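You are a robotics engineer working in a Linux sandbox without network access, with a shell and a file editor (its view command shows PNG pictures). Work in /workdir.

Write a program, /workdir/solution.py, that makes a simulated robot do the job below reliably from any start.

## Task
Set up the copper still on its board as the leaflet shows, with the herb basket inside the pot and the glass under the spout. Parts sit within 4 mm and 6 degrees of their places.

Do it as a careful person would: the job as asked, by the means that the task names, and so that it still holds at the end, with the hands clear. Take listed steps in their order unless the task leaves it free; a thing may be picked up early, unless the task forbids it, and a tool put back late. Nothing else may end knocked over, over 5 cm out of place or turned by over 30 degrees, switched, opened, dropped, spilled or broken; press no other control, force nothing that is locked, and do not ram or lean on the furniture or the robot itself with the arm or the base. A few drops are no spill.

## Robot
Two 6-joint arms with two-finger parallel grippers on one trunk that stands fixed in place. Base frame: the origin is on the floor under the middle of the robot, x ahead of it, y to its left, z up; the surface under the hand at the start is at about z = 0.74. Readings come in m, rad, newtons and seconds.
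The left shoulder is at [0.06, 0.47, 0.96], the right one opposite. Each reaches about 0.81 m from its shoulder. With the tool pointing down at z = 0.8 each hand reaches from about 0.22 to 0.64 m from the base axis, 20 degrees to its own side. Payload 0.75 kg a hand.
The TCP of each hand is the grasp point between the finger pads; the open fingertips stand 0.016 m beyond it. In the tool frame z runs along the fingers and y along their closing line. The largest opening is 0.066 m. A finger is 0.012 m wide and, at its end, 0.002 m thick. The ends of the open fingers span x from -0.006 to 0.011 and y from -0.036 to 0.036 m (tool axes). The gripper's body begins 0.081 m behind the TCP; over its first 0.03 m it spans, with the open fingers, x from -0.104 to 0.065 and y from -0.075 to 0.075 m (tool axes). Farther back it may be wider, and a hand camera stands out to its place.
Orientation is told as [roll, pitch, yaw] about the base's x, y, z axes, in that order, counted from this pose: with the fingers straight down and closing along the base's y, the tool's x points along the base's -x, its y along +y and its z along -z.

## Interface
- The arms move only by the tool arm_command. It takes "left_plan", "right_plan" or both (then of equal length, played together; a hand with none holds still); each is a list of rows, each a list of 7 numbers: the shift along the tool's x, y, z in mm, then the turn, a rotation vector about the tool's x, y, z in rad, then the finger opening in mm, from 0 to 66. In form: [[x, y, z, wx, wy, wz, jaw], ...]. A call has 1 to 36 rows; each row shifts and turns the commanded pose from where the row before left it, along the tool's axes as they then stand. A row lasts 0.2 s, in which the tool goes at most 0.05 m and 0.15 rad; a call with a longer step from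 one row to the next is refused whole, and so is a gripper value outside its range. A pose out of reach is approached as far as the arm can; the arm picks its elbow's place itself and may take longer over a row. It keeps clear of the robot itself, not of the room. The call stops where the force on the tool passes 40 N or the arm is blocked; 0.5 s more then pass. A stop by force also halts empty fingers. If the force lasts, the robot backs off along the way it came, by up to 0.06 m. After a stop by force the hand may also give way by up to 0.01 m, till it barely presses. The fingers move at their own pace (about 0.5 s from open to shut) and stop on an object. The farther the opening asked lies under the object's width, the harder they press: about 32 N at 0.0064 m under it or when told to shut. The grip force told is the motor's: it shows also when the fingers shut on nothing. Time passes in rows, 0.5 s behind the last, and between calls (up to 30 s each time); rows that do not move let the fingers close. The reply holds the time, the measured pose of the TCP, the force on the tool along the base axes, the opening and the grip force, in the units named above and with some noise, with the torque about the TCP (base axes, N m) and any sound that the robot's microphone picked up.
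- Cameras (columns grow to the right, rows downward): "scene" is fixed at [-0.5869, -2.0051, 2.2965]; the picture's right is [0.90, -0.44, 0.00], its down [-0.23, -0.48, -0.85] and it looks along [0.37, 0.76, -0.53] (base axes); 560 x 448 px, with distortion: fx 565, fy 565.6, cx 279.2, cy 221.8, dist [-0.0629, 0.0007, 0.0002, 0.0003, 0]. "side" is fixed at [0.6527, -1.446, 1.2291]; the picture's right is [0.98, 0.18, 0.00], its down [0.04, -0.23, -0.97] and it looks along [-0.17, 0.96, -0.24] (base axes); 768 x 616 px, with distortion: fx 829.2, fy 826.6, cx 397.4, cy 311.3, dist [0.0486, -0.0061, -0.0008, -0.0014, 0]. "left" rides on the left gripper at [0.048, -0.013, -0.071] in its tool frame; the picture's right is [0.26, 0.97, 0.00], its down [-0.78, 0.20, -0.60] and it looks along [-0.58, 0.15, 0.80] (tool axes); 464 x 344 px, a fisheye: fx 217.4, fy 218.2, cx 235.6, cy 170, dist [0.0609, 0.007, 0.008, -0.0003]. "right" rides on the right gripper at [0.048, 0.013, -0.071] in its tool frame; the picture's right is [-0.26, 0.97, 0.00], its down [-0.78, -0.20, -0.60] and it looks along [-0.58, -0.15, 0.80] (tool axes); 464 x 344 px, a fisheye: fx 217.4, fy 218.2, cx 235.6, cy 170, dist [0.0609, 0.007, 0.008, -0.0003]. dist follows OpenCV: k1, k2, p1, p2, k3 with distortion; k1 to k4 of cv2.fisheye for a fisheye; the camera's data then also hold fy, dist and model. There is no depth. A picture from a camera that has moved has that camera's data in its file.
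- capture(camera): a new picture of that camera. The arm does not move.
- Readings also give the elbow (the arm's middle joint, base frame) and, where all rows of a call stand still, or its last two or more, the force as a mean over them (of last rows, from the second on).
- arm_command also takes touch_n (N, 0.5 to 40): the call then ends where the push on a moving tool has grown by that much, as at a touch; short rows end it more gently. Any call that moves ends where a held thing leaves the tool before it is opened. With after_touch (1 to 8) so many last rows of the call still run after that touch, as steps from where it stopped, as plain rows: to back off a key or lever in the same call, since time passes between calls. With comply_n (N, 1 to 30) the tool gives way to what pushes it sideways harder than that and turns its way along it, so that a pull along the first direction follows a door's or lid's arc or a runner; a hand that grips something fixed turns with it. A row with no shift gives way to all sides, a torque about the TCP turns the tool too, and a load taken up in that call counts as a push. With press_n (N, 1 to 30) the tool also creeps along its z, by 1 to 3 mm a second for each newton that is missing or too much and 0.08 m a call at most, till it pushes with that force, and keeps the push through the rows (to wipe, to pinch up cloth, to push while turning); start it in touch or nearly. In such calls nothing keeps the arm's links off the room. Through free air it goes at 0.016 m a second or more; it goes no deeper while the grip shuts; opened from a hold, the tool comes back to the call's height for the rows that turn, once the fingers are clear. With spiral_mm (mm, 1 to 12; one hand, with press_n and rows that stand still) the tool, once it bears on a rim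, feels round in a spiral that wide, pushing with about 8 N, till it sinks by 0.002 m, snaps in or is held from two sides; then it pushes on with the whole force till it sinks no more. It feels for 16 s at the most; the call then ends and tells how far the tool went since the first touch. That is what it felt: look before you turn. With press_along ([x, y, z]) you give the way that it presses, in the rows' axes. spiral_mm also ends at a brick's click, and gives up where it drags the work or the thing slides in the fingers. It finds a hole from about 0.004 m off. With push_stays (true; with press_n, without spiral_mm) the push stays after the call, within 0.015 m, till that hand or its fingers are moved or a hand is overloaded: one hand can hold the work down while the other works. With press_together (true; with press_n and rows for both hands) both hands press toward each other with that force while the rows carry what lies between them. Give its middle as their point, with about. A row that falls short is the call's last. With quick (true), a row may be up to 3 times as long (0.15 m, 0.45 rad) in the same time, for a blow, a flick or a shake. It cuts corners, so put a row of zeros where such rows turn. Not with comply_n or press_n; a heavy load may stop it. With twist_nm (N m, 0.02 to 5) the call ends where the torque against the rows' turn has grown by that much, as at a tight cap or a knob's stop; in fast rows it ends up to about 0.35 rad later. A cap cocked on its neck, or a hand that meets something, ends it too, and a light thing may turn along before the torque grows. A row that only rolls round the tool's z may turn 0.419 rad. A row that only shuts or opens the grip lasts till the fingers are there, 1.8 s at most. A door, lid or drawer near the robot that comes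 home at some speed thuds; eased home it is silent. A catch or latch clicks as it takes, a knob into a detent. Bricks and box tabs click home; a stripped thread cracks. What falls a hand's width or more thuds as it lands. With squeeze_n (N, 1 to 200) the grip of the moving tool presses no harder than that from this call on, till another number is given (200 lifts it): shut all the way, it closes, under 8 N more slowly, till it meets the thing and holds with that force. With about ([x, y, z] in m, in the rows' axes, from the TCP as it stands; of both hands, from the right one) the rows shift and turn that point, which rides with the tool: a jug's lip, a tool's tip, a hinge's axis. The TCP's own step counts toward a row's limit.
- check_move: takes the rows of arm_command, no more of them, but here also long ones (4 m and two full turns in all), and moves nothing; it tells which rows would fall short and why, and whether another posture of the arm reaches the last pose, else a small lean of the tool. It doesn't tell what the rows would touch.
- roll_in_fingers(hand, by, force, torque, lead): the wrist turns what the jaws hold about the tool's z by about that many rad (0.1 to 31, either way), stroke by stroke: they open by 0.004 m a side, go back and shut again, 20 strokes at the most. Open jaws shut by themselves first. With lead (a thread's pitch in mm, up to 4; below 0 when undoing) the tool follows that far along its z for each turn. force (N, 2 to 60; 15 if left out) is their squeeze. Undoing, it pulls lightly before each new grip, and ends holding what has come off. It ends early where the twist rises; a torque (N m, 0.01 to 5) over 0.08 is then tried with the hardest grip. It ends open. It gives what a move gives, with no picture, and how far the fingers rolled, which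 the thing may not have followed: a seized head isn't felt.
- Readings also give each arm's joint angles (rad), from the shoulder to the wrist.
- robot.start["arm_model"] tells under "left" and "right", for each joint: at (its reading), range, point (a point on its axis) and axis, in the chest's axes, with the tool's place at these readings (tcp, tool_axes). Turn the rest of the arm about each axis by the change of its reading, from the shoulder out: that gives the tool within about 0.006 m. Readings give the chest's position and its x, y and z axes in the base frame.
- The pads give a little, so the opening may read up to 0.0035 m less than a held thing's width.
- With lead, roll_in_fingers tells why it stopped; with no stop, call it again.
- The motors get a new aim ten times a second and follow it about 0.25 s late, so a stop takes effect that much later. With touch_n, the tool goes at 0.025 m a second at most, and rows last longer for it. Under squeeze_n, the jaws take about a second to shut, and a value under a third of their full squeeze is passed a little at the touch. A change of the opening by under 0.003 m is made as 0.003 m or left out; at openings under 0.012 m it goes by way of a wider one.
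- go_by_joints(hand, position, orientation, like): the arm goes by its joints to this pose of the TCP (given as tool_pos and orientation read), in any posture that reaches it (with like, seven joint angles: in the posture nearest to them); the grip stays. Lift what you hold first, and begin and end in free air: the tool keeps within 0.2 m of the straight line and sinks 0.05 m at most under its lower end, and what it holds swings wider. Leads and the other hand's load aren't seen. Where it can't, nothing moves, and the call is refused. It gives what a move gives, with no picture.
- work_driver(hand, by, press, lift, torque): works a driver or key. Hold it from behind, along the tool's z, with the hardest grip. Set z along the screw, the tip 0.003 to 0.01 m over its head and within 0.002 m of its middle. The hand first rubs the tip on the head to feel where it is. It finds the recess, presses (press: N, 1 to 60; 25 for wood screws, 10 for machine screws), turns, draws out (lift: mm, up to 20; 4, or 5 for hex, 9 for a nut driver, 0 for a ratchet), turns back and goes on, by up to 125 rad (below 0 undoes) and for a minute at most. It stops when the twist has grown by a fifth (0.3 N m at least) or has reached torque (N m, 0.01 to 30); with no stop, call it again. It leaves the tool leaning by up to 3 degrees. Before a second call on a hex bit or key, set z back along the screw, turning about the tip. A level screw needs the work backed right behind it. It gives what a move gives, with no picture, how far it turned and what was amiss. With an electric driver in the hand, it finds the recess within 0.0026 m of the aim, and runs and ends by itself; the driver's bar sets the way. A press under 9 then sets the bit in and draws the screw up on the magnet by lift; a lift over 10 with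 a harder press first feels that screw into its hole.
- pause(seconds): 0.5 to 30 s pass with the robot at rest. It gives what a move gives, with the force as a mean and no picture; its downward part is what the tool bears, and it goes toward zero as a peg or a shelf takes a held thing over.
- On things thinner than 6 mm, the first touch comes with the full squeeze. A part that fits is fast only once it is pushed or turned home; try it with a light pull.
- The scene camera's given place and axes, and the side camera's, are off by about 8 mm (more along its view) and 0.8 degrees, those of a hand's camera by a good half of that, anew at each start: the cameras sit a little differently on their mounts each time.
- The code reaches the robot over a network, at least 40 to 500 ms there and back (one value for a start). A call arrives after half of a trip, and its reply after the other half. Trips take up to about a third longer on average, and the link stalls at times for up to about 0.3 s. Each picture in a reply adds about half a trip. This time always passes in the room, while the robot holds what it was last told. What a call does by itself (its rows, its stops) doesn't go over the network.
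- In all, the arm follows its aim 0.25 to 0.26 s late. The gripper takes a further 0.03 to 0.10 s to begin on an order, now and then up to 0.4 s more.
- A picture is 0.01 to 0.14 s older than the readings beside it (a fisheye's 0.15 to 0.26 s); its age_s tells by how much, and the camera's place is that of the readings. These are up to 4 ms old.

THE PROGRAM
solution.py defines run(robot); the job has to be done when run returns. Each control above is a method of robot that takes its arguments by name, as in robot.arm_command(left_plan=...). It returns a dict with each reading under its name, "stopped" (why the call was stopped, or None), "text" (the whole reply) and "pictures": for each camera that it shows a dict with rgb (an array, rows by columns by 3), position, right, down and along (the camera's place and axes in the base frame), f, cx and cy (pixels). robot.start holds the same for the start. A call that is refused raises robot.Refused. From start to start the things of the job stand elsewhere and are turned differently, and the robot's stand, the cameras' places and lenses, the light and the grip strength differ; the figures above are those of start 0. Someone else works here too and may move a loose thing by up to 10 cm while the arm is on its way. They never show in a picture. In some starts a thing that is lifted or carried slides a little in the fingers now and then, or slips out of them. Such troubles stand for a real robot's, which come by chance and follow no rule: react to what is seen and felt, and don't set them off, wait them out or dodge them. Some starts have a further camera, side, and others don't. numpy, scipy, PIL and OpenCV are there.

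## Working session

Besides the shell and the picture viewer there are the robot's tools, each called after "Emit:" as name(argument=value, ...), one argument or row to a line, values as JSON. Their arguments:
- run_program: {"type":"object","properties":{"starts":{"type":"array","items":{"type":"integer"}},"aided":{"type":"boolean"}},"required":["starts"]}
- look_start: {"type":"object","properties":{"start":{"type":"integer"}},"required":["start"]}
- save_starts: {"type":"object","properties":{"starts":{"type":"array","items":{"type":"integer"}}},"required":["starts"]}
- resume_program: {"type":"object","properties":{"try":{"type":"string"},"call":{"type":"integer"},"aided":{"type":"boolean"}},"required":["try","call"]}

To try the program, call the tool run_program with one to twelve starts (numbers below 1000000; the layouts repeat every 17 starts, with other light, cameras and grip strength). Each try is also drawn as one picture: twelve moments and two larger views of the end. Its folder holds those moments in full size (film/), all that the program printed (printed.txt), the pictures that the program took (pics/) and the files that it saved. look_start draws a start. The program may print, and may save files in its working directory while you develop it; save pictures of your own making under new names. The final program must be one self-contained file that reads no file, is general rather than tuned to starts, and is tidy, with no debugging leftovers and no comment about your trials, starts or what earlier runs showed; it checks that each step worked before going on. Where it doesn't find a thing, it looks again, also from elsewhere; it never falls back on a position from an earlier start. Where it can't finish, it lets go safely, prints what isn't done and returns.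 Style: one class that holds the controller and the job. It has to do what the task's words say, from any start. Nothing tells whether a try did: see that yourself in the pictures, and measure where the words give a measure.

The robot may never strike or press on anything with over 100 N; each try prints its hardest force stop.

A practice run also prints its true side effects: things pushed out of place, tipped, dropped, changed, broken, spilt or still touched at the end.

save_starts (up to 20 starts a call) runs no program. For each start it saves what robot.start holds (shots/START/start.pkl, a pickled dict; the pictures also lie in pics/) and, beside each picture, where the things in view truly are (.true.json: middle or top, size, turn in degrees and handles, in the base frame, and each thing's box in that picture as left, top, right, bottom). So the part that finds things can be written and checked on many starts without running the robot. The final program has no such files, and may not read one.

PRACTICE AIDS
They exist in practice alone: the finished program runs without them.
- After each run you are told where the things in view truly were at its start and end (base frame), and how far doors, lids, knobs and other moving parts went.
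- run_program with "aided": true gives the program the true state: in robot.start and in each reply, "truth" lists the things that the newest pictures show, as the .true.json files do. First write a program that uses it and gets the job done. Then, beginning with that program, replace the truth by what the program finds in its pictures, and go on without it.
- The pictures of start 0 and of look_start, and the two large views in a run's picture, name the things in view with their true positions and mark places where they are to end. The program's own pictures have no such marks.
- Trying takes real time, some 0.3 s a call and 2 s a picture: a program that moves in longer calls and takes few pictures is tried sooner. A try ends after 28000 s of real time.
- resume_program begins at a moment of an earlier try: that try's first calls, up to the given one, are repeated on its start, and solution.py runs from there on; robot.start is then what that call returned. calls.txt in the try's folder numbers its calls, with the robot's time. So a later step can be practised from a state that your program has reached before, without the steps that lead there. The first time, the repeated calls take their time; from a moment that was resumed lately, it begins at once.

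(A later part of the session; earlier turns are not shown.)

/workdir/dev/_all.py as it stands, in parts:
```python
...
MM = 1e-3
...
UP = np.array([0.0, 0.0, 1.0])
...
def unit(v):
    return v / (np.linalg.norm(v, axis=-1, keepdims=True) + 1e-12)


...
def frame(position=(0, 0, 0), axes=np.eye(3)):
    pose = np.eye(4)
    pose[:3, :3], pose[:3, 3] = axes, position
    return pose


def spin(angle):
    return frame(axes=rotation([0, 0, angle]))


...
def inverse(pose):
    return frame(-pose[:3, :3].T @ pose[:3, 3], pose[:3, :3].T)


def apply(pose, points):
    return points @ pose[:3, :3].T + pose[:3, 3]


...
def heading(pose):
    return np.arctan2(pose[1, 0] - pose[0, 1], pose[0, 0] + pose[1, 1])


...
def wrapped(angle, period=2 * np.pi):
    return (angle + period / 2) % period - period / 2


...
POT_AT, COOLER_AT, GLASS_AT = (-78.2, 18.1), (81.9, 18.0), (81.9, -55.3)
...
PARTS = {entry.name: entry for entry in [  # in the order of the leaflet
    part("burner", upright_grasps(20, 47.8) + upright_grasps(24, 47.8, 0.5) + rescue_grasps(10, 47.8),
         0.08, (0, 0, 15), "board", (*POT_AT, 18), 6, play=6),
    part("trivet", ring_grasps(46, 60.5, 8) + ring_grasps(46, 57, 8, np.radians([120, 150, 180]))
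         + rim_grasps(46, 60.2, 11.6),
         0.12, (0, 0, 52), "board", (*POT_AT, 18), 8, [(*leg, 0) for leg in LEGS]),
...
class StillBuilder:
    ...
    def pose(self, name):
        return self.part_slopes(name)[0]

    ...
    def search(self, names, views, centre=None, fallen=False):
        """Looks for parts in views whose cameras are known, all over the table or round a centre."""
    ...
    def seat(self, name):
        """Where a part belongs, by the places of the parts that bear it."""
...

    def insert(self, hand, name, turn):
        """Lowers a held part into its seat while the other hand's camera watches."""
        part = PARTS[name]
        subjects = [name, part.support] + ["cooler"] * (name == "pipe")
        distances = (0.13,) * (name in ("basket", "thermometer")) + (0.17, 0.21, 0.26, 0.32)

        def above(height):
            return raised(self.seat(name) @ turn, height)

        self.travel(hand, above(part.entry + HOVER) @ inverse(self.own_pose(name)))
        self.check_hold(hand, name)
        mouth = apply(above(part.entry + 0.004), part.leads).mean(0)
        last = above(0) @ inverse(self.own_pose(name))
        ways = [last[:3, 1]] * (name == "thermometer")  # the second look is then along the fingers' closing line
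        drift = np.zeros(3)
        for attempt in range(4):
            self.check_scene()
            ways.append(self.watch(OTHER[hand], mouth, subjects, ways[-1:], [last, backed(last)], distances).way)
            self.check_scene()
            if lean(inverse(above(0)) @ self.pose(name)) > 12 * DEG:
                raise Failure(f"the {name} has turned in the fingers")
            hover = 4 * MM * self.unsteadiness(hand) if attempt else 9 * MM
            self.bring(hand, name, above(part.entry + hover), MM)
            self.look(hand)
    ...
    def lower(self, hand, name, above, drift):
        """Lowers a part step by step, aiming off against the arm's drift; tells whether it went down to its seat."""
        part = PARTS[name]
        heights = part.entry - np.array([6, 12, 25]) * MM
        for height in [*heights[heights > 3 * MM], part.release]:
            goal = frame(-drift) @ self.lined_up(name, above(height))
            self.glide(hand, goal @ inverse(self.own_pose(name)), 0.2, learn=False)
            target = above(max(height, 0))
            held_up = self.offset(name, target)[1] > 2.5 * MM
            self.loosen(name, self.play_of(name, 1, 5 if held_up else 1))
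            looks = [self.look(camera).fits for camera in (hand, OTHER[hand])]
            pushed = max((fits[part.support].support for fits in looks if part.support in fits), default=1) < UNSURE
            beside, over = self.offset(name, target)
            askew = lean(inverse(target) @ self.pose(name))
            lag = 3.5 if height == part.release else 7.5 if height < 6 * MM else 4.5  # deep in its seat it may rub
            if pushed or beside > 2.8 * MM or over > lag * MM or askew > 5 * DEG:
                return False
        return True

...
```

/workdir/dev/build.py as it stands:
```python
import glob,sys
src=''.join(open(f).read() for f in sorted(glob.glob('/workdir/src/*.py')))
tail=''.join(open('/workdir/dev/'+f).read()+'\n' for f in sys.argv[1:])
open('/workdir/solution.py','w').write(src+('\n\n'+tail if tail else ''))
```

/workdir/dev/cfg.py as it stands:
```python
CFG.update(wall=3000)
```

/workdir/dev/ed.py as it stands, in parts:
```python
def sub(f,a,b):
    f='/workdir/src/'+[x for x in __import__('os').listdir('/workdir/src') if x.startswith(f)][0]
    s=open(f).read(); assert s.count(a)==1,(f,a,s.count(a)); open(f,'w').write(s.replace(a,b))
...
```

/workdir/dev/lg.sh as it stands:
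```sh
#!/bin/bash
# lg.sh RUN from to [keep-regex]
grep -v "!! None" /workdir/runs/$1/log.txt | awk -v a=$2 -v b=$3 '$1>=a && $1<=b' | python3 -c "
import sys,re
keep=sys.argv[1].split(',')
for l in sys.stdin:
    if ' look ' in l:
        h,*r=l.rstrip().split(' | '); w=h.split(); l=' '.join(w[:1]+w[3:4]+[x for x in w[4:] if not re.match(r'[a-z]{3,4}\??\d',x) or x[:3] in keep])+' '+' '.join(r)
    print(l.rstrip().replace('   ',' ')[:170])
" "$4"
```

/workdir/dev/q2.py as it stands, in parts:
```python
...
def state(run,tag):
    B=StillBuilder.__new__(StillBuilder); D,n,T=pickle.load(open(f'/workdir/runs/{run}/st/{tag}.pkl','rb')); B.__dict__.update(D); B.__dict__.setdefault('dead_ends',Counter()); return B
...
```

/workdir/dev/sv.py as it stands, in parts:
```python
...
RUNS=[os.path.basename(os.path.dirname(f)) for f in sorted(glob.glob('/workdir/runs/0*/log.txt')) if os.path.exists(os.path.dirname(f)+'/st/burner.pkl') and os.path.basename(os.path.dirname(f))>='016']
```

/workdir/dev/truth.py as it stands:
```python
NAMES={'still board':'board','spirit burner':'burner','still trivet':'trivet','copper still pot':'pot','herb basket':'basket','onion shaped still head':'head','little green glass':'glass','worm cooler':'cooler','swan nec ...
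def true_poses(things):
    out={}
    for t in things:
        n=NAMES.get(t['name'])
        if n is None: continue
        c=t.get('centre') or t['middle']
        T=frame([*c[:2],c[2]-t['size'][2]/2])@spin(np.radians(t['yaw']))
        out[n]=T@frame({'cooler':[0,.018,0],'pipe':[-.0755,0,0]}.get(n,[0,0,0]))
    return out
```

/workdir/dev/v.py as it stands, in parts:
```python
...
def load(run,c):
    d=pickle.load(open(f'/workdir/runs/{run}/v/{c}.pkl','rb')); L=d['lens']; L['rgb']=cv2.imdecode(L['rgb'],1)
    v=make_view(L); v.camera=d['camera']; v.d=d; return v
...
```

View /workdir/dev/b.png

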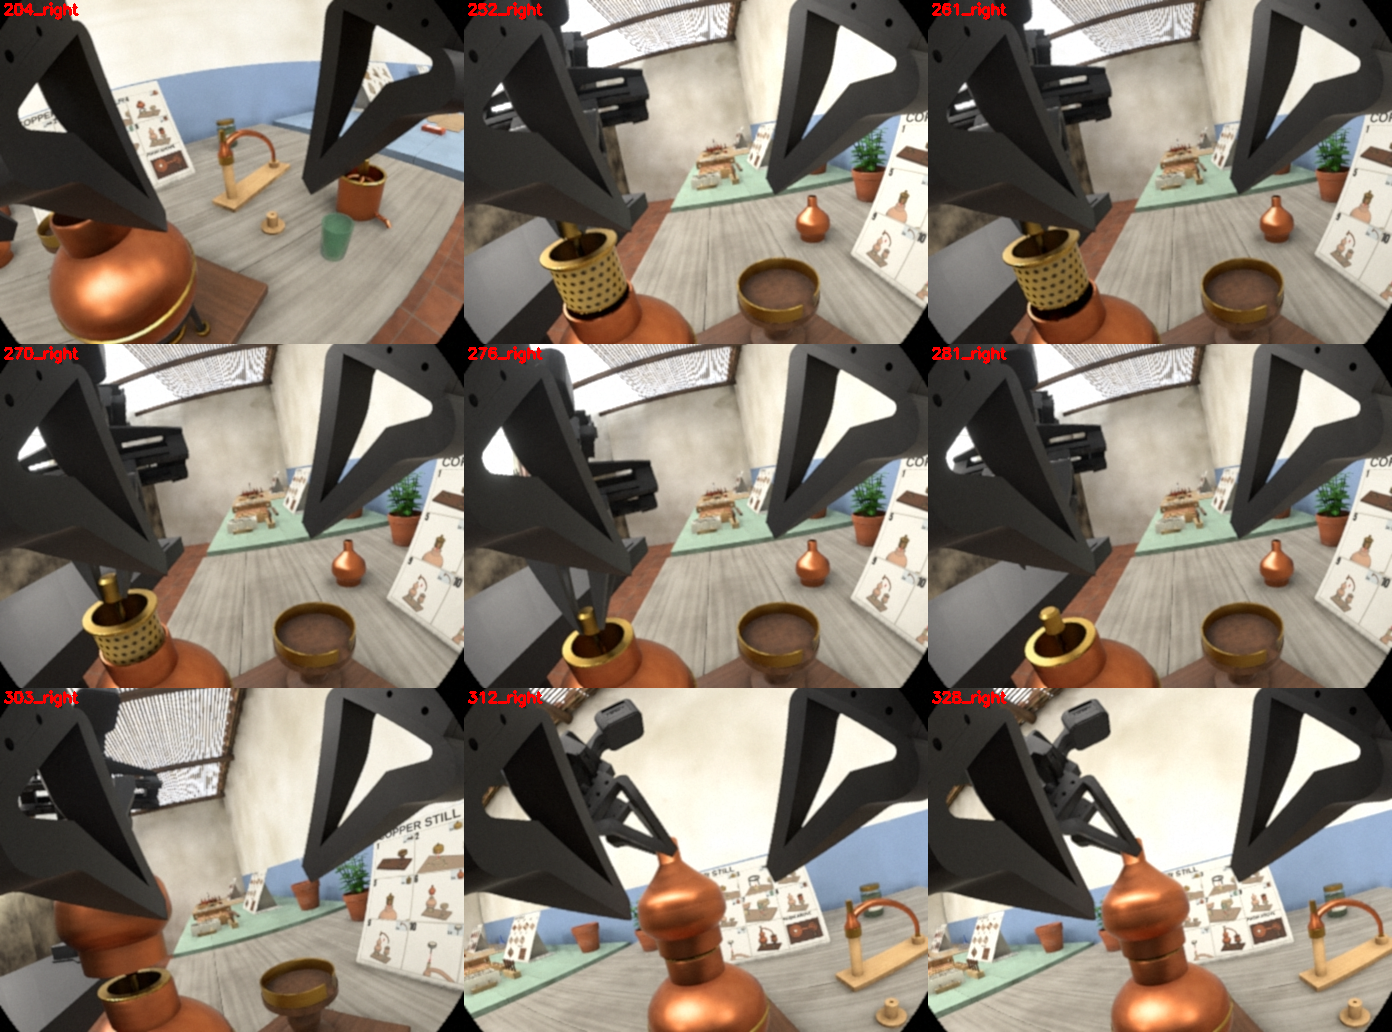

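```bash
cd /workdir/dev; export OMP_NUM_THREADS=1 OPENBLAS_NUM_THREADS=1; cat > z40.py <<'E'
from sv import *
import glob
for run in sys.argv[1:]:
    print(run)
    for f in sorted(glob.glob(f'/workdir/runs/{run}/v/*.pkl'),key=lambda f:int(f.split('/')[-1][:-4])):
        v=pickle.load(open(f,'rb'))
        if 'cooler' in v['poses'] and 'cooler' in v['truth'] and 'board' in v['truth'] and v['active'] in('cooler','pipe','thermometer',None) and int(f.split('/')[-1][:-4])>250 and 'cooler' in v['fits']:
            t=v['truth']['cooler'][0]; b=v['truth']['board'][0]
            print(f.split('/')[-1],v['active'],v['hand'][0],'sup %.2f'%v['fits']['cooler'][0],'est %.1f'%np.degrees(heading(v['poses']['cooler'])),'true',t['yaw'],'z %.0f'%(t['centre'][2]*1e3),'| board est %.1f'%np.degrees(heading(v['poses']['board'])),b['yaw'])
E
python z40.py 036_start211; grep -n "def follow_spout" -A22 ../src/6b_find.py; grep -n "def best_turn" -A28 ../src/6b_find.py
```

```text
036_start211
333.pkl cooler r sup 0.88 est 34.1 true 35.0 z 788 | board est 2.0 2.0
335.pkl cooler r sup 0.83 est 34.6 true 35.0 z 788 | board est 2.0 2.0
337.pkl cooler r sup 0.81 est 34.8 true 35.0 z 788 | board est 2.0 2.0
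339.pkl cooler r sup 0.85 est 35.0 true 35.0 z 788 | board est 2.0 2.0
344.pkl cooler r sup 0.87 est 35.2 true 35.0 z 805 | board est 2.0 2.0
346.pkl cooler r sup 0.88 est -29.4 true -29.0 z 806 | board est 2.0 2.0
348.pkl cooler r sup 0.88 est -30.0 true -30.0 z 792 | board est 2.0 2.0
351.pkl cooler r sup 0.85 est -29.3 true -30.0 z 788 | board est 2.0 2.0
353.pkl cooler r sup 0.85 est -28.9 true -30.0 z 788 | board est 2.0 2.0
357.pkl cooler l sup 0.82 est -29.1 true -30.0 z 788 | board est 2.0 2.0
359.pkl cooler l sup 0.81 est -29.2 true -30.0 z 788 | board est 2.0 2.0
361.pkl cooler l sup 0.78 est -29.2 true -30.0 z 788 | board est 2.0 2.0
368.pkl cooler l sup 0.72 est -28.9 true -29.0 z 806 | board est 2.0 2.0
371.pkl cooler l sup 0.74 est 2.0 true 1.0 z 922 | board est 2.0 2.0
373.pkl cooler r sup 0.67 est 1.0 true 1.0 z 923 | board est 2.0 2.0
375.pkl cooler l sup 0.78 est 2.3 true 3.0 z 913 | board est 2.0 2.0
377.pkl cooler r sup 0.71 est 2.6 true 3.0 z 913 | board est 2.0 2.0
379.pkl cooler l sup 0.75 est 2.1 true 2.0 z 908 | board est 2.0 2.0
380.pkl cooler r sup 0.75 est 3.7 true 2.0 z 908 | board est 2.0 2.0
385.pkl cooler l sup 0.79 est 2.2 true 1.0 z 911 | board est 2.0 2.0
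386.pkl cooler r sup 0.74 est 3.1 true 1.0 z 912 | board est 2.0 2.0
390.pkl cooler l sup 0.82 est 2.1 true -1.0 z 908 | board est 2.0 2.0
391.pkl cooler r sup 0.76 est 2.4 true -1.0 z 908 | board est 2.0 2.0
393.pkl cooler l sup 0.79 est 2.1 true -1.0 z 901 | board est 2.0 2.0
394.pkl cooler r sup 0.74 est 2.2 true -1.0 z 902 | board est 2.0 2.0
396.pkl cooler l sup 0.81 est 2.0 true -2.0 z 893 | board est 2.0 2.0
397.pkl cooler r sup 0.69 est 1.7 true -2.0 z 893 | board est 2.0 2.0
399.pkl cooler l sup 0.83 est 2.0 true -2.0 z 891 | board est 2.0 2.0
400.pkl cooler r sup 0.71 est 1.8 true -2.0 z 891 | board est 2.0 2.0
402.pkl cooler l sup 0.79 est 1.8 true -2.0 z 888 | board est 2.0 2.0
404.pkl cooler l sup 0.81 est 1.8 true -2.0 z 888 | board est 2.0 2.0
405.pkl cooler r sup 0.58 est 2.8 true -2.0 z 888 | board est 2.0 2.0
425.pkl pipe l sup 0.57 est 2.9 true -2.0 z 888 | board est 2.0 2.0
429.pkl pipe l sup 0.67 est 2.8 true -2.0 z 888 | board est 2.0 2.0
433.pkl pipe l sup 0.66 est 2.7 true -2.0 z 888 | board est 2.0 2.0
436.pkl pipe l sup 0.70 est 2.5 true -2.0 z 888 | board est 2.0 2.0
439.pkl pipe l sup 0.72 est 2.4 true -2.0 z 888 | board est 2.0 2.0
444.pkl pipe l sup 0.66 est 2.2 true -2.0 z 888 | board est 2.0 2.0
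449.pkl pipe l sup 0.68 est 2.1 true -2.0 z 888 | board est 2.0 2.0
455.pkl pipe l sup 0.72 est 1.9 true -2.0 z 888 | board est 2.0 2.0
458.pkl pipe l sup 0.73 est 1.8 true -2.0 z 888 | board est 2.0 2.0
461.pkl pipe l sup 0.73 est 1.7 true -2.0 z 888 | board est 2.0 2.0
464.pkl pipe l sup 0.72 est 1.5 true -2.0 z 888 | board est 2.0 2.0
469.pkl pipe l sup 0.73 est 1.4 true -2.0 z 888 | board est 2.0 2.0
472.pkl thermometer r sup 0.82 est 1.4 true -2.0 z 888 | board est 2.0 2.0
474.pkl thermometer r sup 0.84 est 1.4 true -2.0 z 888 | board est 2.0 2.0
477.pkl thermometer r sup 0.82 est 1.4 true -2.0 z 888 | board est 2.0 2.0
498.pkl thermometer r sup 0.80 est 1.3 true -2.0 z 888 | board est 2.0 2.0
501.pkl thermometer r sup 0.86 est 1.3 true -2.0 z 888 | board est 2.0 2.0
504.pkl thermometer r sup 0.79 est 1.3 true -2.0 z 888 | board est 2.0 2.0
507.pkl thermometer r sup 0.79 est 1.2 true -2.0 z 888 | board est 2.0 2.0
510.pkl thermometer r sup 0.77 est 1.2 true -2.0 z 888 | board est 2.0 2.0
513.pkl thermometer r sup 0.74 est 1.1 true -2.0 z 888 | board est 2.0 2.0
515.pkl thermometer r sup 0.79 est 1.1 true -2.0 z 888 | board est 2.0 2.0
524.pkl None l sup 0.69 est 1.3 true -2.0 z 888 | board est 2.0 2.0
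527.pkl None l sup 0.83 est 1.3 true -2.0 z 888 | board est 2.0 2.0
530.pkl None r sup 0.70 est 1.5 true -2.0 z 888 | board est 2.0 2.0
532.pkl None r sup 0.77 est 1.5 true -2.0 z 888 | board est 2.0 2.0
73:    def follow_spout(self, view):
74-        """The cooler may spin in the fingers, which only its spout shows."""
75-        pose = self.pose("cooler")
76-        found, clarity = self.best_turn("cooler", pose, [view], 2.5 * DEG, 36 * DEG, lead=6)
77-        if clarity > 4.5:
78-            self.anchor["cooler"] = self.own_pose("cooler") @ inverse(pose) @ found
79-            self.state[self.slot["cooler"]] = 0
80-            self.loosen("cooler", spread(0, [0, 0, 1.5]))
81-
82-    def resting_doubt(self, name, pose, shift, turn):
83-        """The covariance of a part at rest, given deviations in mm and degrees along the table."""
84-        loose = 2.0 if lean(pose) > 4 * DEG else 0.8 if name == "pipe" else 0.1
85-        turn = turn if name in PERIOD or loose > 1 else 0.01
86-        about_middle = carried(frame(-apply(pose, middle_of(name))) @ pose)
87-        return about_middle @ spread([shift, shift, loose], [loose, loose, turn]) @ about_middle.T
88-
89-    def slid_places(self, name, poses, views, shifts=NEARBY):
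90-        """The places round some poses, level with them, at which a part's outline lies best on edges."""
91-        steps, turns = np.arange(-40, 41, 4) * MM, np.arange(-8, 9, 2) * DEG if name in PERIOD else [0]
92-        moves = np.array([[(x, y, 0), (0, 0, turn)] for x in steps for y in steps for turn in turns])
93-        places = []
94-        for pose, shift in product(poses, shifts):
95-            start, scores, twists = frame(shift) @ pose, np.zeros(len(moves)), (moves @ pose[:3, :3]).reshape(-1, 6)
44:    def best_turn(self, name, pose, views, step=5 * DEG, reach=np.pi, lead=0):
45-        """Turns a nearly round part so that its legs or its spout lie on edges. Also tells how clearly.
46-
47-        The present turn is kept unless another beats it by `lead`.
48-        """
49-        angles = wrapped(turns_of(name, step))
50-        angles = angles[np.abs(angles) <= reach]
51-        scores = np.zeros(len(angles))
52-        thin = shape(*SHAPES[name].solids[1:] if name == "trivet" else SHAPES[name].solids[2:])
53-        for view in views:
54-            local = inverse(view.camera) @ pose
55-            if np.linalg.norm(local[:3, 3]) > 0.5 or in_view(view, apply(local, SHAPES[name].cloud[::5])).mean() < 0.5:
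56-                continue
57-            others = [(SHAPES[other], inverse(view.camera) @ self.pose(other), MM)
58-                      for other in self.anchor if other != name]
59-            fit = fit_shape(view, shape(SHAPES[name].solids[0]), local, spread([3, 3, 2], [0.5, 0.5, 0.01]), others)
60-            if not fit or fit.support < 0.45:
61-                continue
62-            for i, angle in enumerate(angles):
63-                turned_pose = fit.pose @ spin(angle)
64-                points, normals = visible_edges(view, thin, turned_pose,
65-                                                others + [(shape(SHAPES[name].solids[0]), fit.pose, MM)], 2.0)
66-                if len(points):
67-                    strength = edge_scores(view, turned_pose, points, normals, np.zeros((1, 6)), 1.3)[0]
68-                    scores[i] += len(points) * (strength - 0.3)
69-        best = (scores + lead * (angles == 0)).argmax()
70-        rival = scores[np.abs(wrapped(angles - angles[best], PERIOD[name])) > 5.5 * step].max()
71-        return pose @ spin(angles[best]), scores[best] - max(rival, 0)
72-
```

```bash
cd /workdir/dev; export OMP_NUM_THREADS=1 OPENBLAS_NUM_THREADS=1; cat v.py; python v.py 036_start211 380:cooler:0.02:4 391:cooler:0.02:4 400:cooler:0.02:4 405:cooler:0.02:4 472:cooler:0.02:4 532:cooler:0.02:4; ./lg.sh 036_start211 368 406 coo
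```

```text
from lib import *
# python v.py RUN call[:crop] ...   overlays of the filter's poses
def load(run,c):
    d=pickle.load(open(f'/workdir/runs/{run}/v/{c}.pkl','rb')); L=d['lens']; L['rgb']=cv2.imdecode(L['rgb'],1)
    v=make_view(L); v.camera=d['camera']; v.d=d; return v
def draw(v,s=2,names=None,dots=True,label=''):
    d=v.d; back=inverse(v.camera); items=[]
    if dots:
      for n,P in d['poses'].items():
        if names and n not in names: continue
        others=[(SHAPES[m],back@Q,.0003) for m,Q in d['poses'].items() if m!=n]
        p,_=visible_edges(v,SHAPES[n],back@P,others,4.0)
        items.append((apply(back@P,p),(0,255,0) if n!=d['active'] else (255,0,255)))
    return overlay(v,items,s,label)
def crop(v,im,s,point,half):
    u=project(v.lens,apply(inverse(v.camera),np.array(point))); H,W=im.shape[:2]
    x,y=int(W-u[0]*s),int(H-u[1]*s); x=np.clip(x,half,W-half); y=np.clip(y,half,H-half)
    return im[y-half:y+half,x-half:x+half].copy()
if __name__=='__main__':
    run=sys.argv[1]; ims=[]
    for a in sys.argv[2:]:
        a=a.split(':'); v=load(run,a[0].rstrip('n')); dots=not a[0].endswith('n')
        if len(a)==1: ims.append(draw(v,1.5,dots=dots,label=a[0]))
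        else:
            s=float(a[3]) if len(a)>3 else 3; P=v.d['poses'][a[1]]
            im=crop(v,draw(v,s,dots=dots),s,apply(P,UP*float(a[2])*MM),250); ims.append(cv2.putText(im,a[0],(5,20),0,.55,(0,255,255),2))
    cols=3 if ims[0].shape[1]<600 else 2
    while len(ims)%cols and len(ims)>cols: ims.append(0*ims[0])
    cv2.imwrite('/workdir/dev/a.png',np.concatenate([np.concatenate(ims[i:i+cols],1) for i in range(0,len(ims),cols)]))
368 l cool72 grip (-0.6 1.2 89.9) w17.5 lean 1.1 true z758 tilt 1 d(8.4 1.7 -1.1)
368 t718 INSERT left cooler
371 l cool74 grip (-0.9 1.4 89.7) w17.5 seat (-0.1 -1.0 33.5) yaw -0.0 lean 1.1 true z874 tilt 2 d(8.4 0.7 -0.1)
373 r cool67 grip (-0.7 1.3 89.5) w17.5 seat (0.3 -1.0 35.2) yaw -1.0 lean 1.1 true z874 tilt 2 d(7.9 -0.3 0.6)
373 t737 watch az 71 dip 16 d 0.26
375 l cool78 grip (-0.9 1.4 89.5) w17.5 seat (0.0 0.7 24.3) yaw 0.3 lean 0.5 true z864 tilt 2 d(8.2 0.5 -0.3)
377 r cool71 grip (-0.8 1.2 89.4) w17.5 seat (-0.3 -0.3 25.6) yaw 0.6 lean 0.9 true z864 tilt 2 d(8.9 -0.5 1.0)
377 t744 watch az 26 dip 31 d 0.32
379 l cool75 grip (-0.9 1.3 89.5) w17.5 seat (-1.1 -0.4 19.9) yaw 0.1 lean 0.7 true z860 tilt 1 d(7.8 0.3 0.3)
380 r cool75 grip (-0.8 1.3 89.4) w17.5 seat (-1.0 -0.5 19.6) yaw 1.7 lean 0.6 true z860 tilt 1 d(8.0 0.3 0.0)
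385 l cool79 grip (-0.9 1.3 89.5) w17.5 seat (1.3 -0.7 23.2) yaw 0.2 lean 0.8 true z862 tilt 2 d(7.9 0.1 0.5)
386 r cool74 grip (-0.9 1.3 89.4) w17.5 seat (1.7 -0.8 23.1) yaw 1.1 lean 0.8 true z864 tilt 2 d(8.3 -0.0 -0.5)
390 l cool82 grip (-0.9 1.3 89.4) w17.5 seat (-0.1 -0.1 19.7) yaw 0.1 lean 0.7 true z860 tilt 2 d(6.9 0.7 0.0)
391 r cool76 grip (-0.9 1.3 89.4) w17.5 seat (0.3 -0.3 19.5) yaw 0.4 lean 0.8 true z860 tilt 2 d(7.4 0.5 -0.1)
391 t758 LOWER left cooler
393 l cool79 grip (-1.0 1.3 89.7) w17.5 seat (-0.5 0.7 12.5) yaw 0.1 lean 0.8 true z852 tilt 2 d(6.6 0.5 -0.1)
394 r cool74 grip (-0.9 1.2 89.5) w17.5 seat (0.3 0.1 12.7) yaw 0.2 lean 0.5 true z854 tilt 2 d(7.4 -0.1 -0.9)
396 l cool81 grip (-0.9 1.1 89.7) w17.5 seat (-1.7 0.6 3.9) yaw -0.0 lean 1.0 true z844 tilt 1 d(7.0 1.4 -0.7)
397 r cool69 grip (-0.9 1.0 89.5) w17.5 seat (-1.3 0.2 4.0) yaw -0.3 lean 0.6 true z844 tilt 1 d(7.5 1.0 -0.6)
399 l cool83 grip (-0.9 1.0 89.8) w17.5 seat (-1.1 0.8 2.2) yaw 0.0 lean 1.7 true z842 tilt 1 d(5.6 1.6 -0.5)
400 r cool71 grip (-0.9 1.0 89.6) w17.5 seat (-0.4 0.2 2.4) yaw -0.2 lean 1.2 true z842 tilt 1 d(6.4 1.0 -0.2)
400 t766 LET_GO left cooler
401 t768 jaw l 32 -> 31.5 F 0.1
402 l cool79 seat (-1.2 1.1 0.1) yaw -0.2 lean 1.6 true z840 tilt 0 d(7.6 1.7 0.5)
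403 t770 INSPECT cooler
404 l cool81 seat (-1.9 1.3 0.1) yaw -0.2 lean 2.7 true z840 tilt 0 d(7.0 1.9 0.5)
405 r cool58 seat (-1.9 1.4 -0.1) yaw 0.8 lean 2.4 true z840 tilt 0 d(7.0 2.0 0.3)
405 t770 ===== pipe wall 1210
405 t770 PICK right pipe tilt 83 at (52.0 0.0 116.8) from (61.7 -9.7 75.2) q (0.8 1.0 1.2 -1.7 1.2 -2.4)
```

View /workdir/dev/a.png

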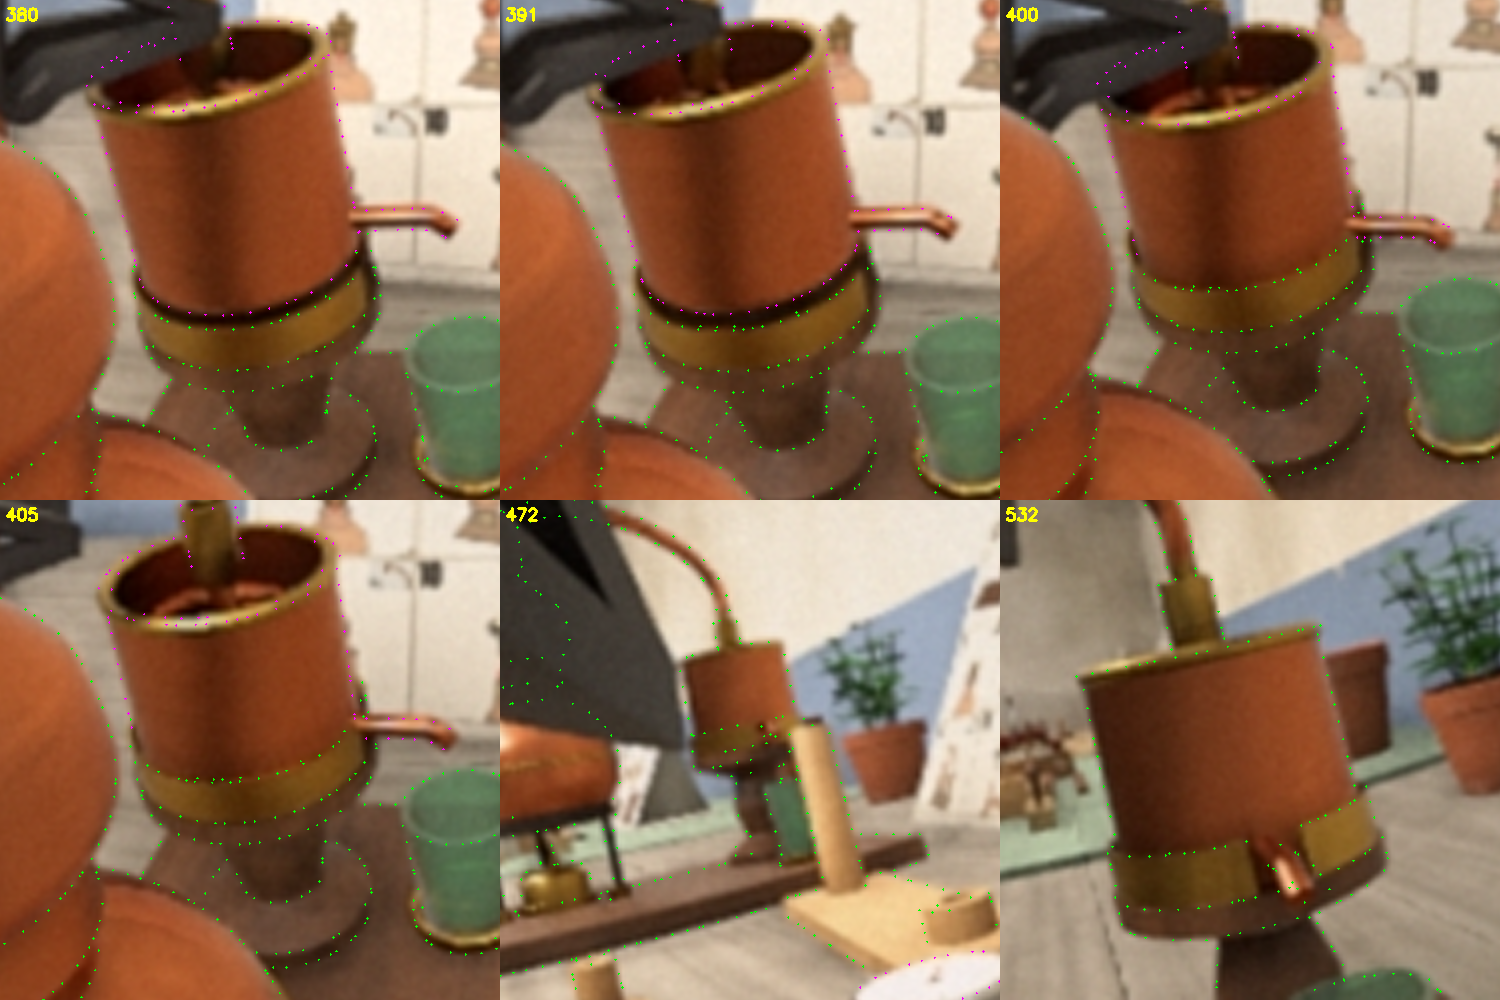

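```bash
cd /workdir/dev; export OMP_NUM_THREADS=1 OPENBLAS_NUM_THREADS=1; cat > z41.py <<'E'
from sv import *
import glob,re
rows=[]
for run in RUNS:
    if run<'024' or not os.path.exists(f'/workdir/runs/{run}/log.txt'): continue
    L=open(f'/workdir/runs/{run}/log.txt').read().split('\n')
    lows=[l for l in L if re.search(r'LOWER \w+ cooler',l)]
    if not lows: continue
    c=int(lows[-1].split()[0]); 
    if not os.path.exists(f'/workdir/runs/{run}/v/{c}.pkl'): continue
    v=pickle.load(open(f'/workdir/runs/{run}/v/{c}.pkl','rb'))
    if 'cooler' not in v['truth'] or 'board' not in v['truth']: continue
    P=v['poses']['cooler']; w=unit(P[:3,3]-v['camera'][:3,3]); loc=P[:3,:3].T@w
    az=np.degrees(np.arctan2(abs(loc[0]),loc[1]))  # 0: facing the spout
    e=np.degrees(wrapped(heading(P)-np.radians(v['truth']['cooler'][0]['yaw'])))
    try:
        D,n,T=pickle.load(open(f'/workdir/runs/{run}/st/end.pkl','rb')); fin=np.degrees(wrapped(np.radians(T['cooler'][0]['yaw']-T['board'][0]['yaw'])))
    except Exception: fin=np.nan
    rows.append((az,np.degrees(np.arcsin(-w[2])),e,fin,run))
for r in sorted(rows): print('az %.0f dip %.0f est-true %.1f final %.0f %s'%r)
E
python z41.py
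```

```text
az 4 dip 17 est-true -0.8 final 0 027_start104
az 9 dip 19 est-true 0.9 final -1 033_start160
az 10 dip 18 est-true 1.2 final -1 025_start75
az 10 dip 33 est-true -1.3 final 1 027_start124
az 10 dip 19 est-true 0.7 final -1 031_start126
az 10 dip 19 est-true 0.9 final -1 032_start143
az 17 dip 15 est-true -0.8 final 1 025_start60
az 17 dip 16 est-true -0.7 final 1 036_start213
az 18 dip 16 est-true -1.0 final 1 027_start111
az 41 dip 66 est-true -1.3 final 0 026_start78
az 46 dip 34 est-true -2.3 final 0 024_start53
az 59 dip 17 est-true -0.7 final 1 025_start61
az 64 dip 31 est-true -0.1 final 1 036_start204
az 64 dip 30 est-true 1.1 final 1 024_start51
az 66 dip 31 est-true 0.0 final -2 030_start116
az 66 dip 32 est-true -0.4 final 0 031_start121
az 67 dip 31 est-true 3.4 final -4 036_start211
az 67 dip 29 est-true -0.1 final 1 032_start142
az 67 dip 30 est-true 0.5 final -2 030_start109
az 67 dip 29 est-true -1.1 final 0 027_start108
az 69 dip 42 est-true -2.1 final 0 032_start151
az 69 dip 31 est-true 0.8 final 1 032_start144
az 70 dip 42 est-true 1.7 final -4 033_start151
az 70 dip 42 est-true 1.1 final -1 031_start135
az 71 dip 42 est-true 0.8 final -2 030_start117
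az 71 dip 42 est-true 0.3 final -1 033_start135
az 71 dip 41 est-true -0.2 final -3 024_start50
az 71 dip 29 est-true 0.7 final 0 027_start102
az 71 dip 29 est-true 0.5 final -1 032_start136
az 72 dip 42 est-true 0.2 final -1 030_start114
az 73 dip 42 est-true -0.8 final -2 031_start132
az 73 dip 42 est-true 0.4 final 0 033_start115
az 74 dip 42 est-true -0.4 final 0 030_start115
az 75 dip 29 est-true -0.5 final 0 024_start54
az 75 dip 30 est-true 0.9 final 0 032_start139
az 76 dip 29 est-true 0.7 final 0 033_start139
az 76 dip 29 est-true 1.2 final 1 036_start207
az 77 dip 29 est-true -1.6 final 0 031_start122
az 77 dip 29 est-true 0.1 final -1 027_start105
az 78 dip 32 est-true -0.0 final 1 031_start119
az 83 dip 32 est-true -0.3 final 0 025_start59
az 84 dip 32 est-true -0.2 final 0 033_start161
az 85 dip 31 est-true 0.0 final 1 027_start110
az 94 dip 31 est-true -1.0 final 1 030_start106
az 95 dip 30 est-true -0.7 final 2 036_start208
az 95 dip 31 est-true -0.9 final 2 026_start72
az 96 dip 31 est-true -0.4 final 0 025_start55
az 98 dip 16 est-true -1.2 final 2 026_start56
az 98 dip 15 est-true -1.3 final 3 036_start209
az 98 dip 31 est-true -1.3 final 2 036_start212
az 99 dip 15 est-true -1.5 final 1 026_start90
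az 99 dip 31 est-true -0.4 final 1 030_start124
az 99 dip 18 est-true -1.2 final 1 026_start107
az 103 dip 17 est-true -3.0 final 3 026_start73
az 107 dip 45 est-true 0.4 final -1 031_start130
az 114 dip 31 est-true 9.0 final -2 032_start137
az 115 dip 42 est-true 0.3 final -1 030_start103
az 142 dip 29 est-true 4.1 final -2 024_start58
az 169 dip 31 est-true -1.1 final 1 027_start112
az 170 dip 30 est-true -1.1 final 1 036_start214
az 171 dip 19 est-true 1.0 final -1 027_start113
az 175 dip 31 est-true -1.9 final 1 032_start146
```

```bash
cd /workdir/dev; export OMP_NUM_THREADS=1 OPENBLAS_NUM_THREADS=1; cat > z42.py <<'E'
from sv import *
import re
names=['trivet','pot','basket','head','thermometer']
E={n:[] for n in names}; F={n:[] for n in names}; R={n:[] for n in names}
for run in RUNS:
    if run<'024' or 'home: 9' not in open(f'/workdir/runs/{run}/printed.txt').read(): continue
    D,n,T=pickle.load(open(f'/workdir/runs/{run}/st/end.pkl','rb')); t=T['board'][0]
    b=frame(t['centre'])@spin(np.radians(t['yaw']))
    true={n:apply(inverse(b),np.array(T[n][0]['centre']))[:2]*1e3-POT_AT for n in names+['burner']}
    L=open(f'/workdir/runs/{run}/log.txt').read().split('\n')
    for n in names:
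        lows=[l for l in L if re.search(rf'LOWER \w+ {n}',l)]
        if not lows: continue
        c=int(lows[-1].split()[0]); v=pickle.load(open(f'/workdir/runs/{run}/v/{c}.pkl','rb'))
        sup=PARTS[n].support
        if sup=='board': e=np.zeros(2); ts=np.zeros(2)
        else:
            part=PARTS[n]; e=apply(inverse(v['poses']['board'])@v['poses'][sup],part.seat+UP*part.entry)[:2]*1e3-POT_AT; ts=true[sup if sup!='pipe' else 'head']
        E[n].append([*e,*ts,*true[n]])
for n in names:
    a=np.array(E[n]); e,s,t=a[:,:2].ravel(),a[:,2:4].ravel(),a[:,4:].ravel()
    print(n,len(a),'sd est seat %.2f true support %.2f true part %.2f  part-support %.2f'%(e.std(),s.std(),t.std(),(t-s).std()),'corr est/support %.2f est/part %.2f slope %.2f'%(np.corrcoef(e,s)[0,1],np.corrcoef(e,t)[0,1],(e@t)/(e@e+1e-9)),'mean est',a[:,:2].mean(0))
E
python z42.py 2>&1 | grep -v -i warn
```

```text
  c /= stddev[:, None]
  c /= stddev[None, :]
trivet 57 sd est seat 0.00 true support 0.00 true part 0.67  part-support 0.67 corr est/support nan est/part nan slope 0.00 mean est [0. 0.]
pot 57 sd est seat 0.54 true support 0.67 true part 1.05  part-support 0.82 corr est/support 0.54 est/part 0.47 slope 0.89 mean est [-0.21 -0.06]
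basket 57 sd est seat 1.08 true support 1.05 true part 1.22  part-support 0.69 corr est/support 0.75 est/part 0.79 slope 0.84 mean est [-0.45 -0.01]
head 57 sd est seat 1.01 true support 1.05 true part 1.11  part-support 0.71 corr est/support 0.78 est/part 0.70 slope 0.74 mean est [-0.41 -0.01]
thermometer 57 sd est seat 1.25 true support 1.11 true part 1.36  part-support 0.94 corr est/support 0.78 est/part 0.73 slope 0.77 mean est [-0.66  0.11]
```

```bash
cd /workdir/dev; export OMP_NUM_THREADS=1 OPENBLAS_NUM_THREADS=1; cat ed.py; cat > e35.py <<'E'
from ed import *
sub('6e','''        ways = [last[:3, 1]] * (name == "thermometer")  # the second look is then along the fingers' closing line
        drift = np.zeros(3)
''','''        # The second look guides the part in. It is then along the fingers' closing line, or along the spout.
        ways = {"thermometer": [last[:3, 1]], "cooler": [above(0)[:3, 1]]}.get(name, [])
        drift = self.stack_drift(name)
''')
sub('6e','''    def insert(self, hand, name, turn):
''','''    def stack_drift(self, name):
        """By how much a part is aimed off within its seat's play, so that the offsets in the stack do not add up."""
        if name not in ("pot", "head", "pipe"):
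            return np.zeros(3)
        board = self.pose("board")
        offset = apply(inverse(board) @ self.seat(name), PARTS[name].leads[0])[:2] - np.multiply(POT_AT, MM)
        return board[:3, :2] @ unit(offset) * min(np.linalg.norm(offset) / 2, 0.8 * MM)

    def insert(self, hand, name, turn):
''')
sub('6e','aiming off against the arm\'s drift;','aiming off against a drift;')
E
python e35.py; cd ..; python dev/build.py tail_log.py; diff -r src src_037; cd dev; cat > t1.py <<'E'
from q2 import *
B=state('036_start211','end')
for n in PARTS: print(n,B.stack_drift(n)*1e3)
E
python t1.py
```

```text
def sub(f,a,b):
    f='/workdir/src/'+[x for x in __import__('os').listdir('/workdir/src') if x.startswith(f)][0]
    s=open(f).read(); assert s.count(a)==1,(f,a,s.count(a)); open(f,'w').write(s.replace(a,b))
def rep(f,a,b,new):
    f='/workdir/src/'+[x for x in __import__('os').listdir('/workdir/src') if x.startswith(f)][0]
    s=open(f).read(); i=s.index(a); j=s.index(b,i+1) if b else len(s); open(f,'w').write(s[:i]+new+s[j:])
diff -r src/6e_job.py src_037/6e_job.py
225,232d224
<     def stack_drift(self, name):
<         """By how much a part is aimed off within its seat's play, so that the offsets in the stack do not add up."""
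<         if name not in ("pot", "head", "pipe"):
<             return np.zeros(3)
<         board = self.pose("board")
<         offset = apply(inverse(board) @ self.seat(name), PARTS[name].leads[0])[:2] - np.multiply(POT_AT, MM)
<         return board[:3, :2] @ unit(offset) * min(np.linalg.norm(offset) / 2, 0.8 * MM)
< 
246,248c238,239
<         # The second look guides the part in. It is then along the fingers' closing line, or along the spout.
<         ways = {"thermometer": [last[:3, 1]], "cooler": [above(0)[:3, 1]]}.get(name, [])
<         drift = self.stack_drift(name)
---
>         ways = [last[:3, 1]] * (name == "thermometer")  # the second look is then along the fingers' closing line
>         drift = np.zeros(3)
285c276
<         """Lowers a part step by step, aiming off against a drift; tells whether it went down to its seat."""
---
>         """Lowers a part step by step, aiming off against the arm's drift; tells whether it went down to its seat."""
burner [0. 0. 0.]
trivet [0. 0. 0.]
pot [ 0.31 -0.05 -0.  ]
basket [0. 0. 0.]
head [ 0.46  0.55 -0.  ]
glass [0. 0. 0.]
cooler [0. 0. 0.]
pipe [ 0.26  0.11 -0.  ]
thermometer [0. 0. 0.]
```

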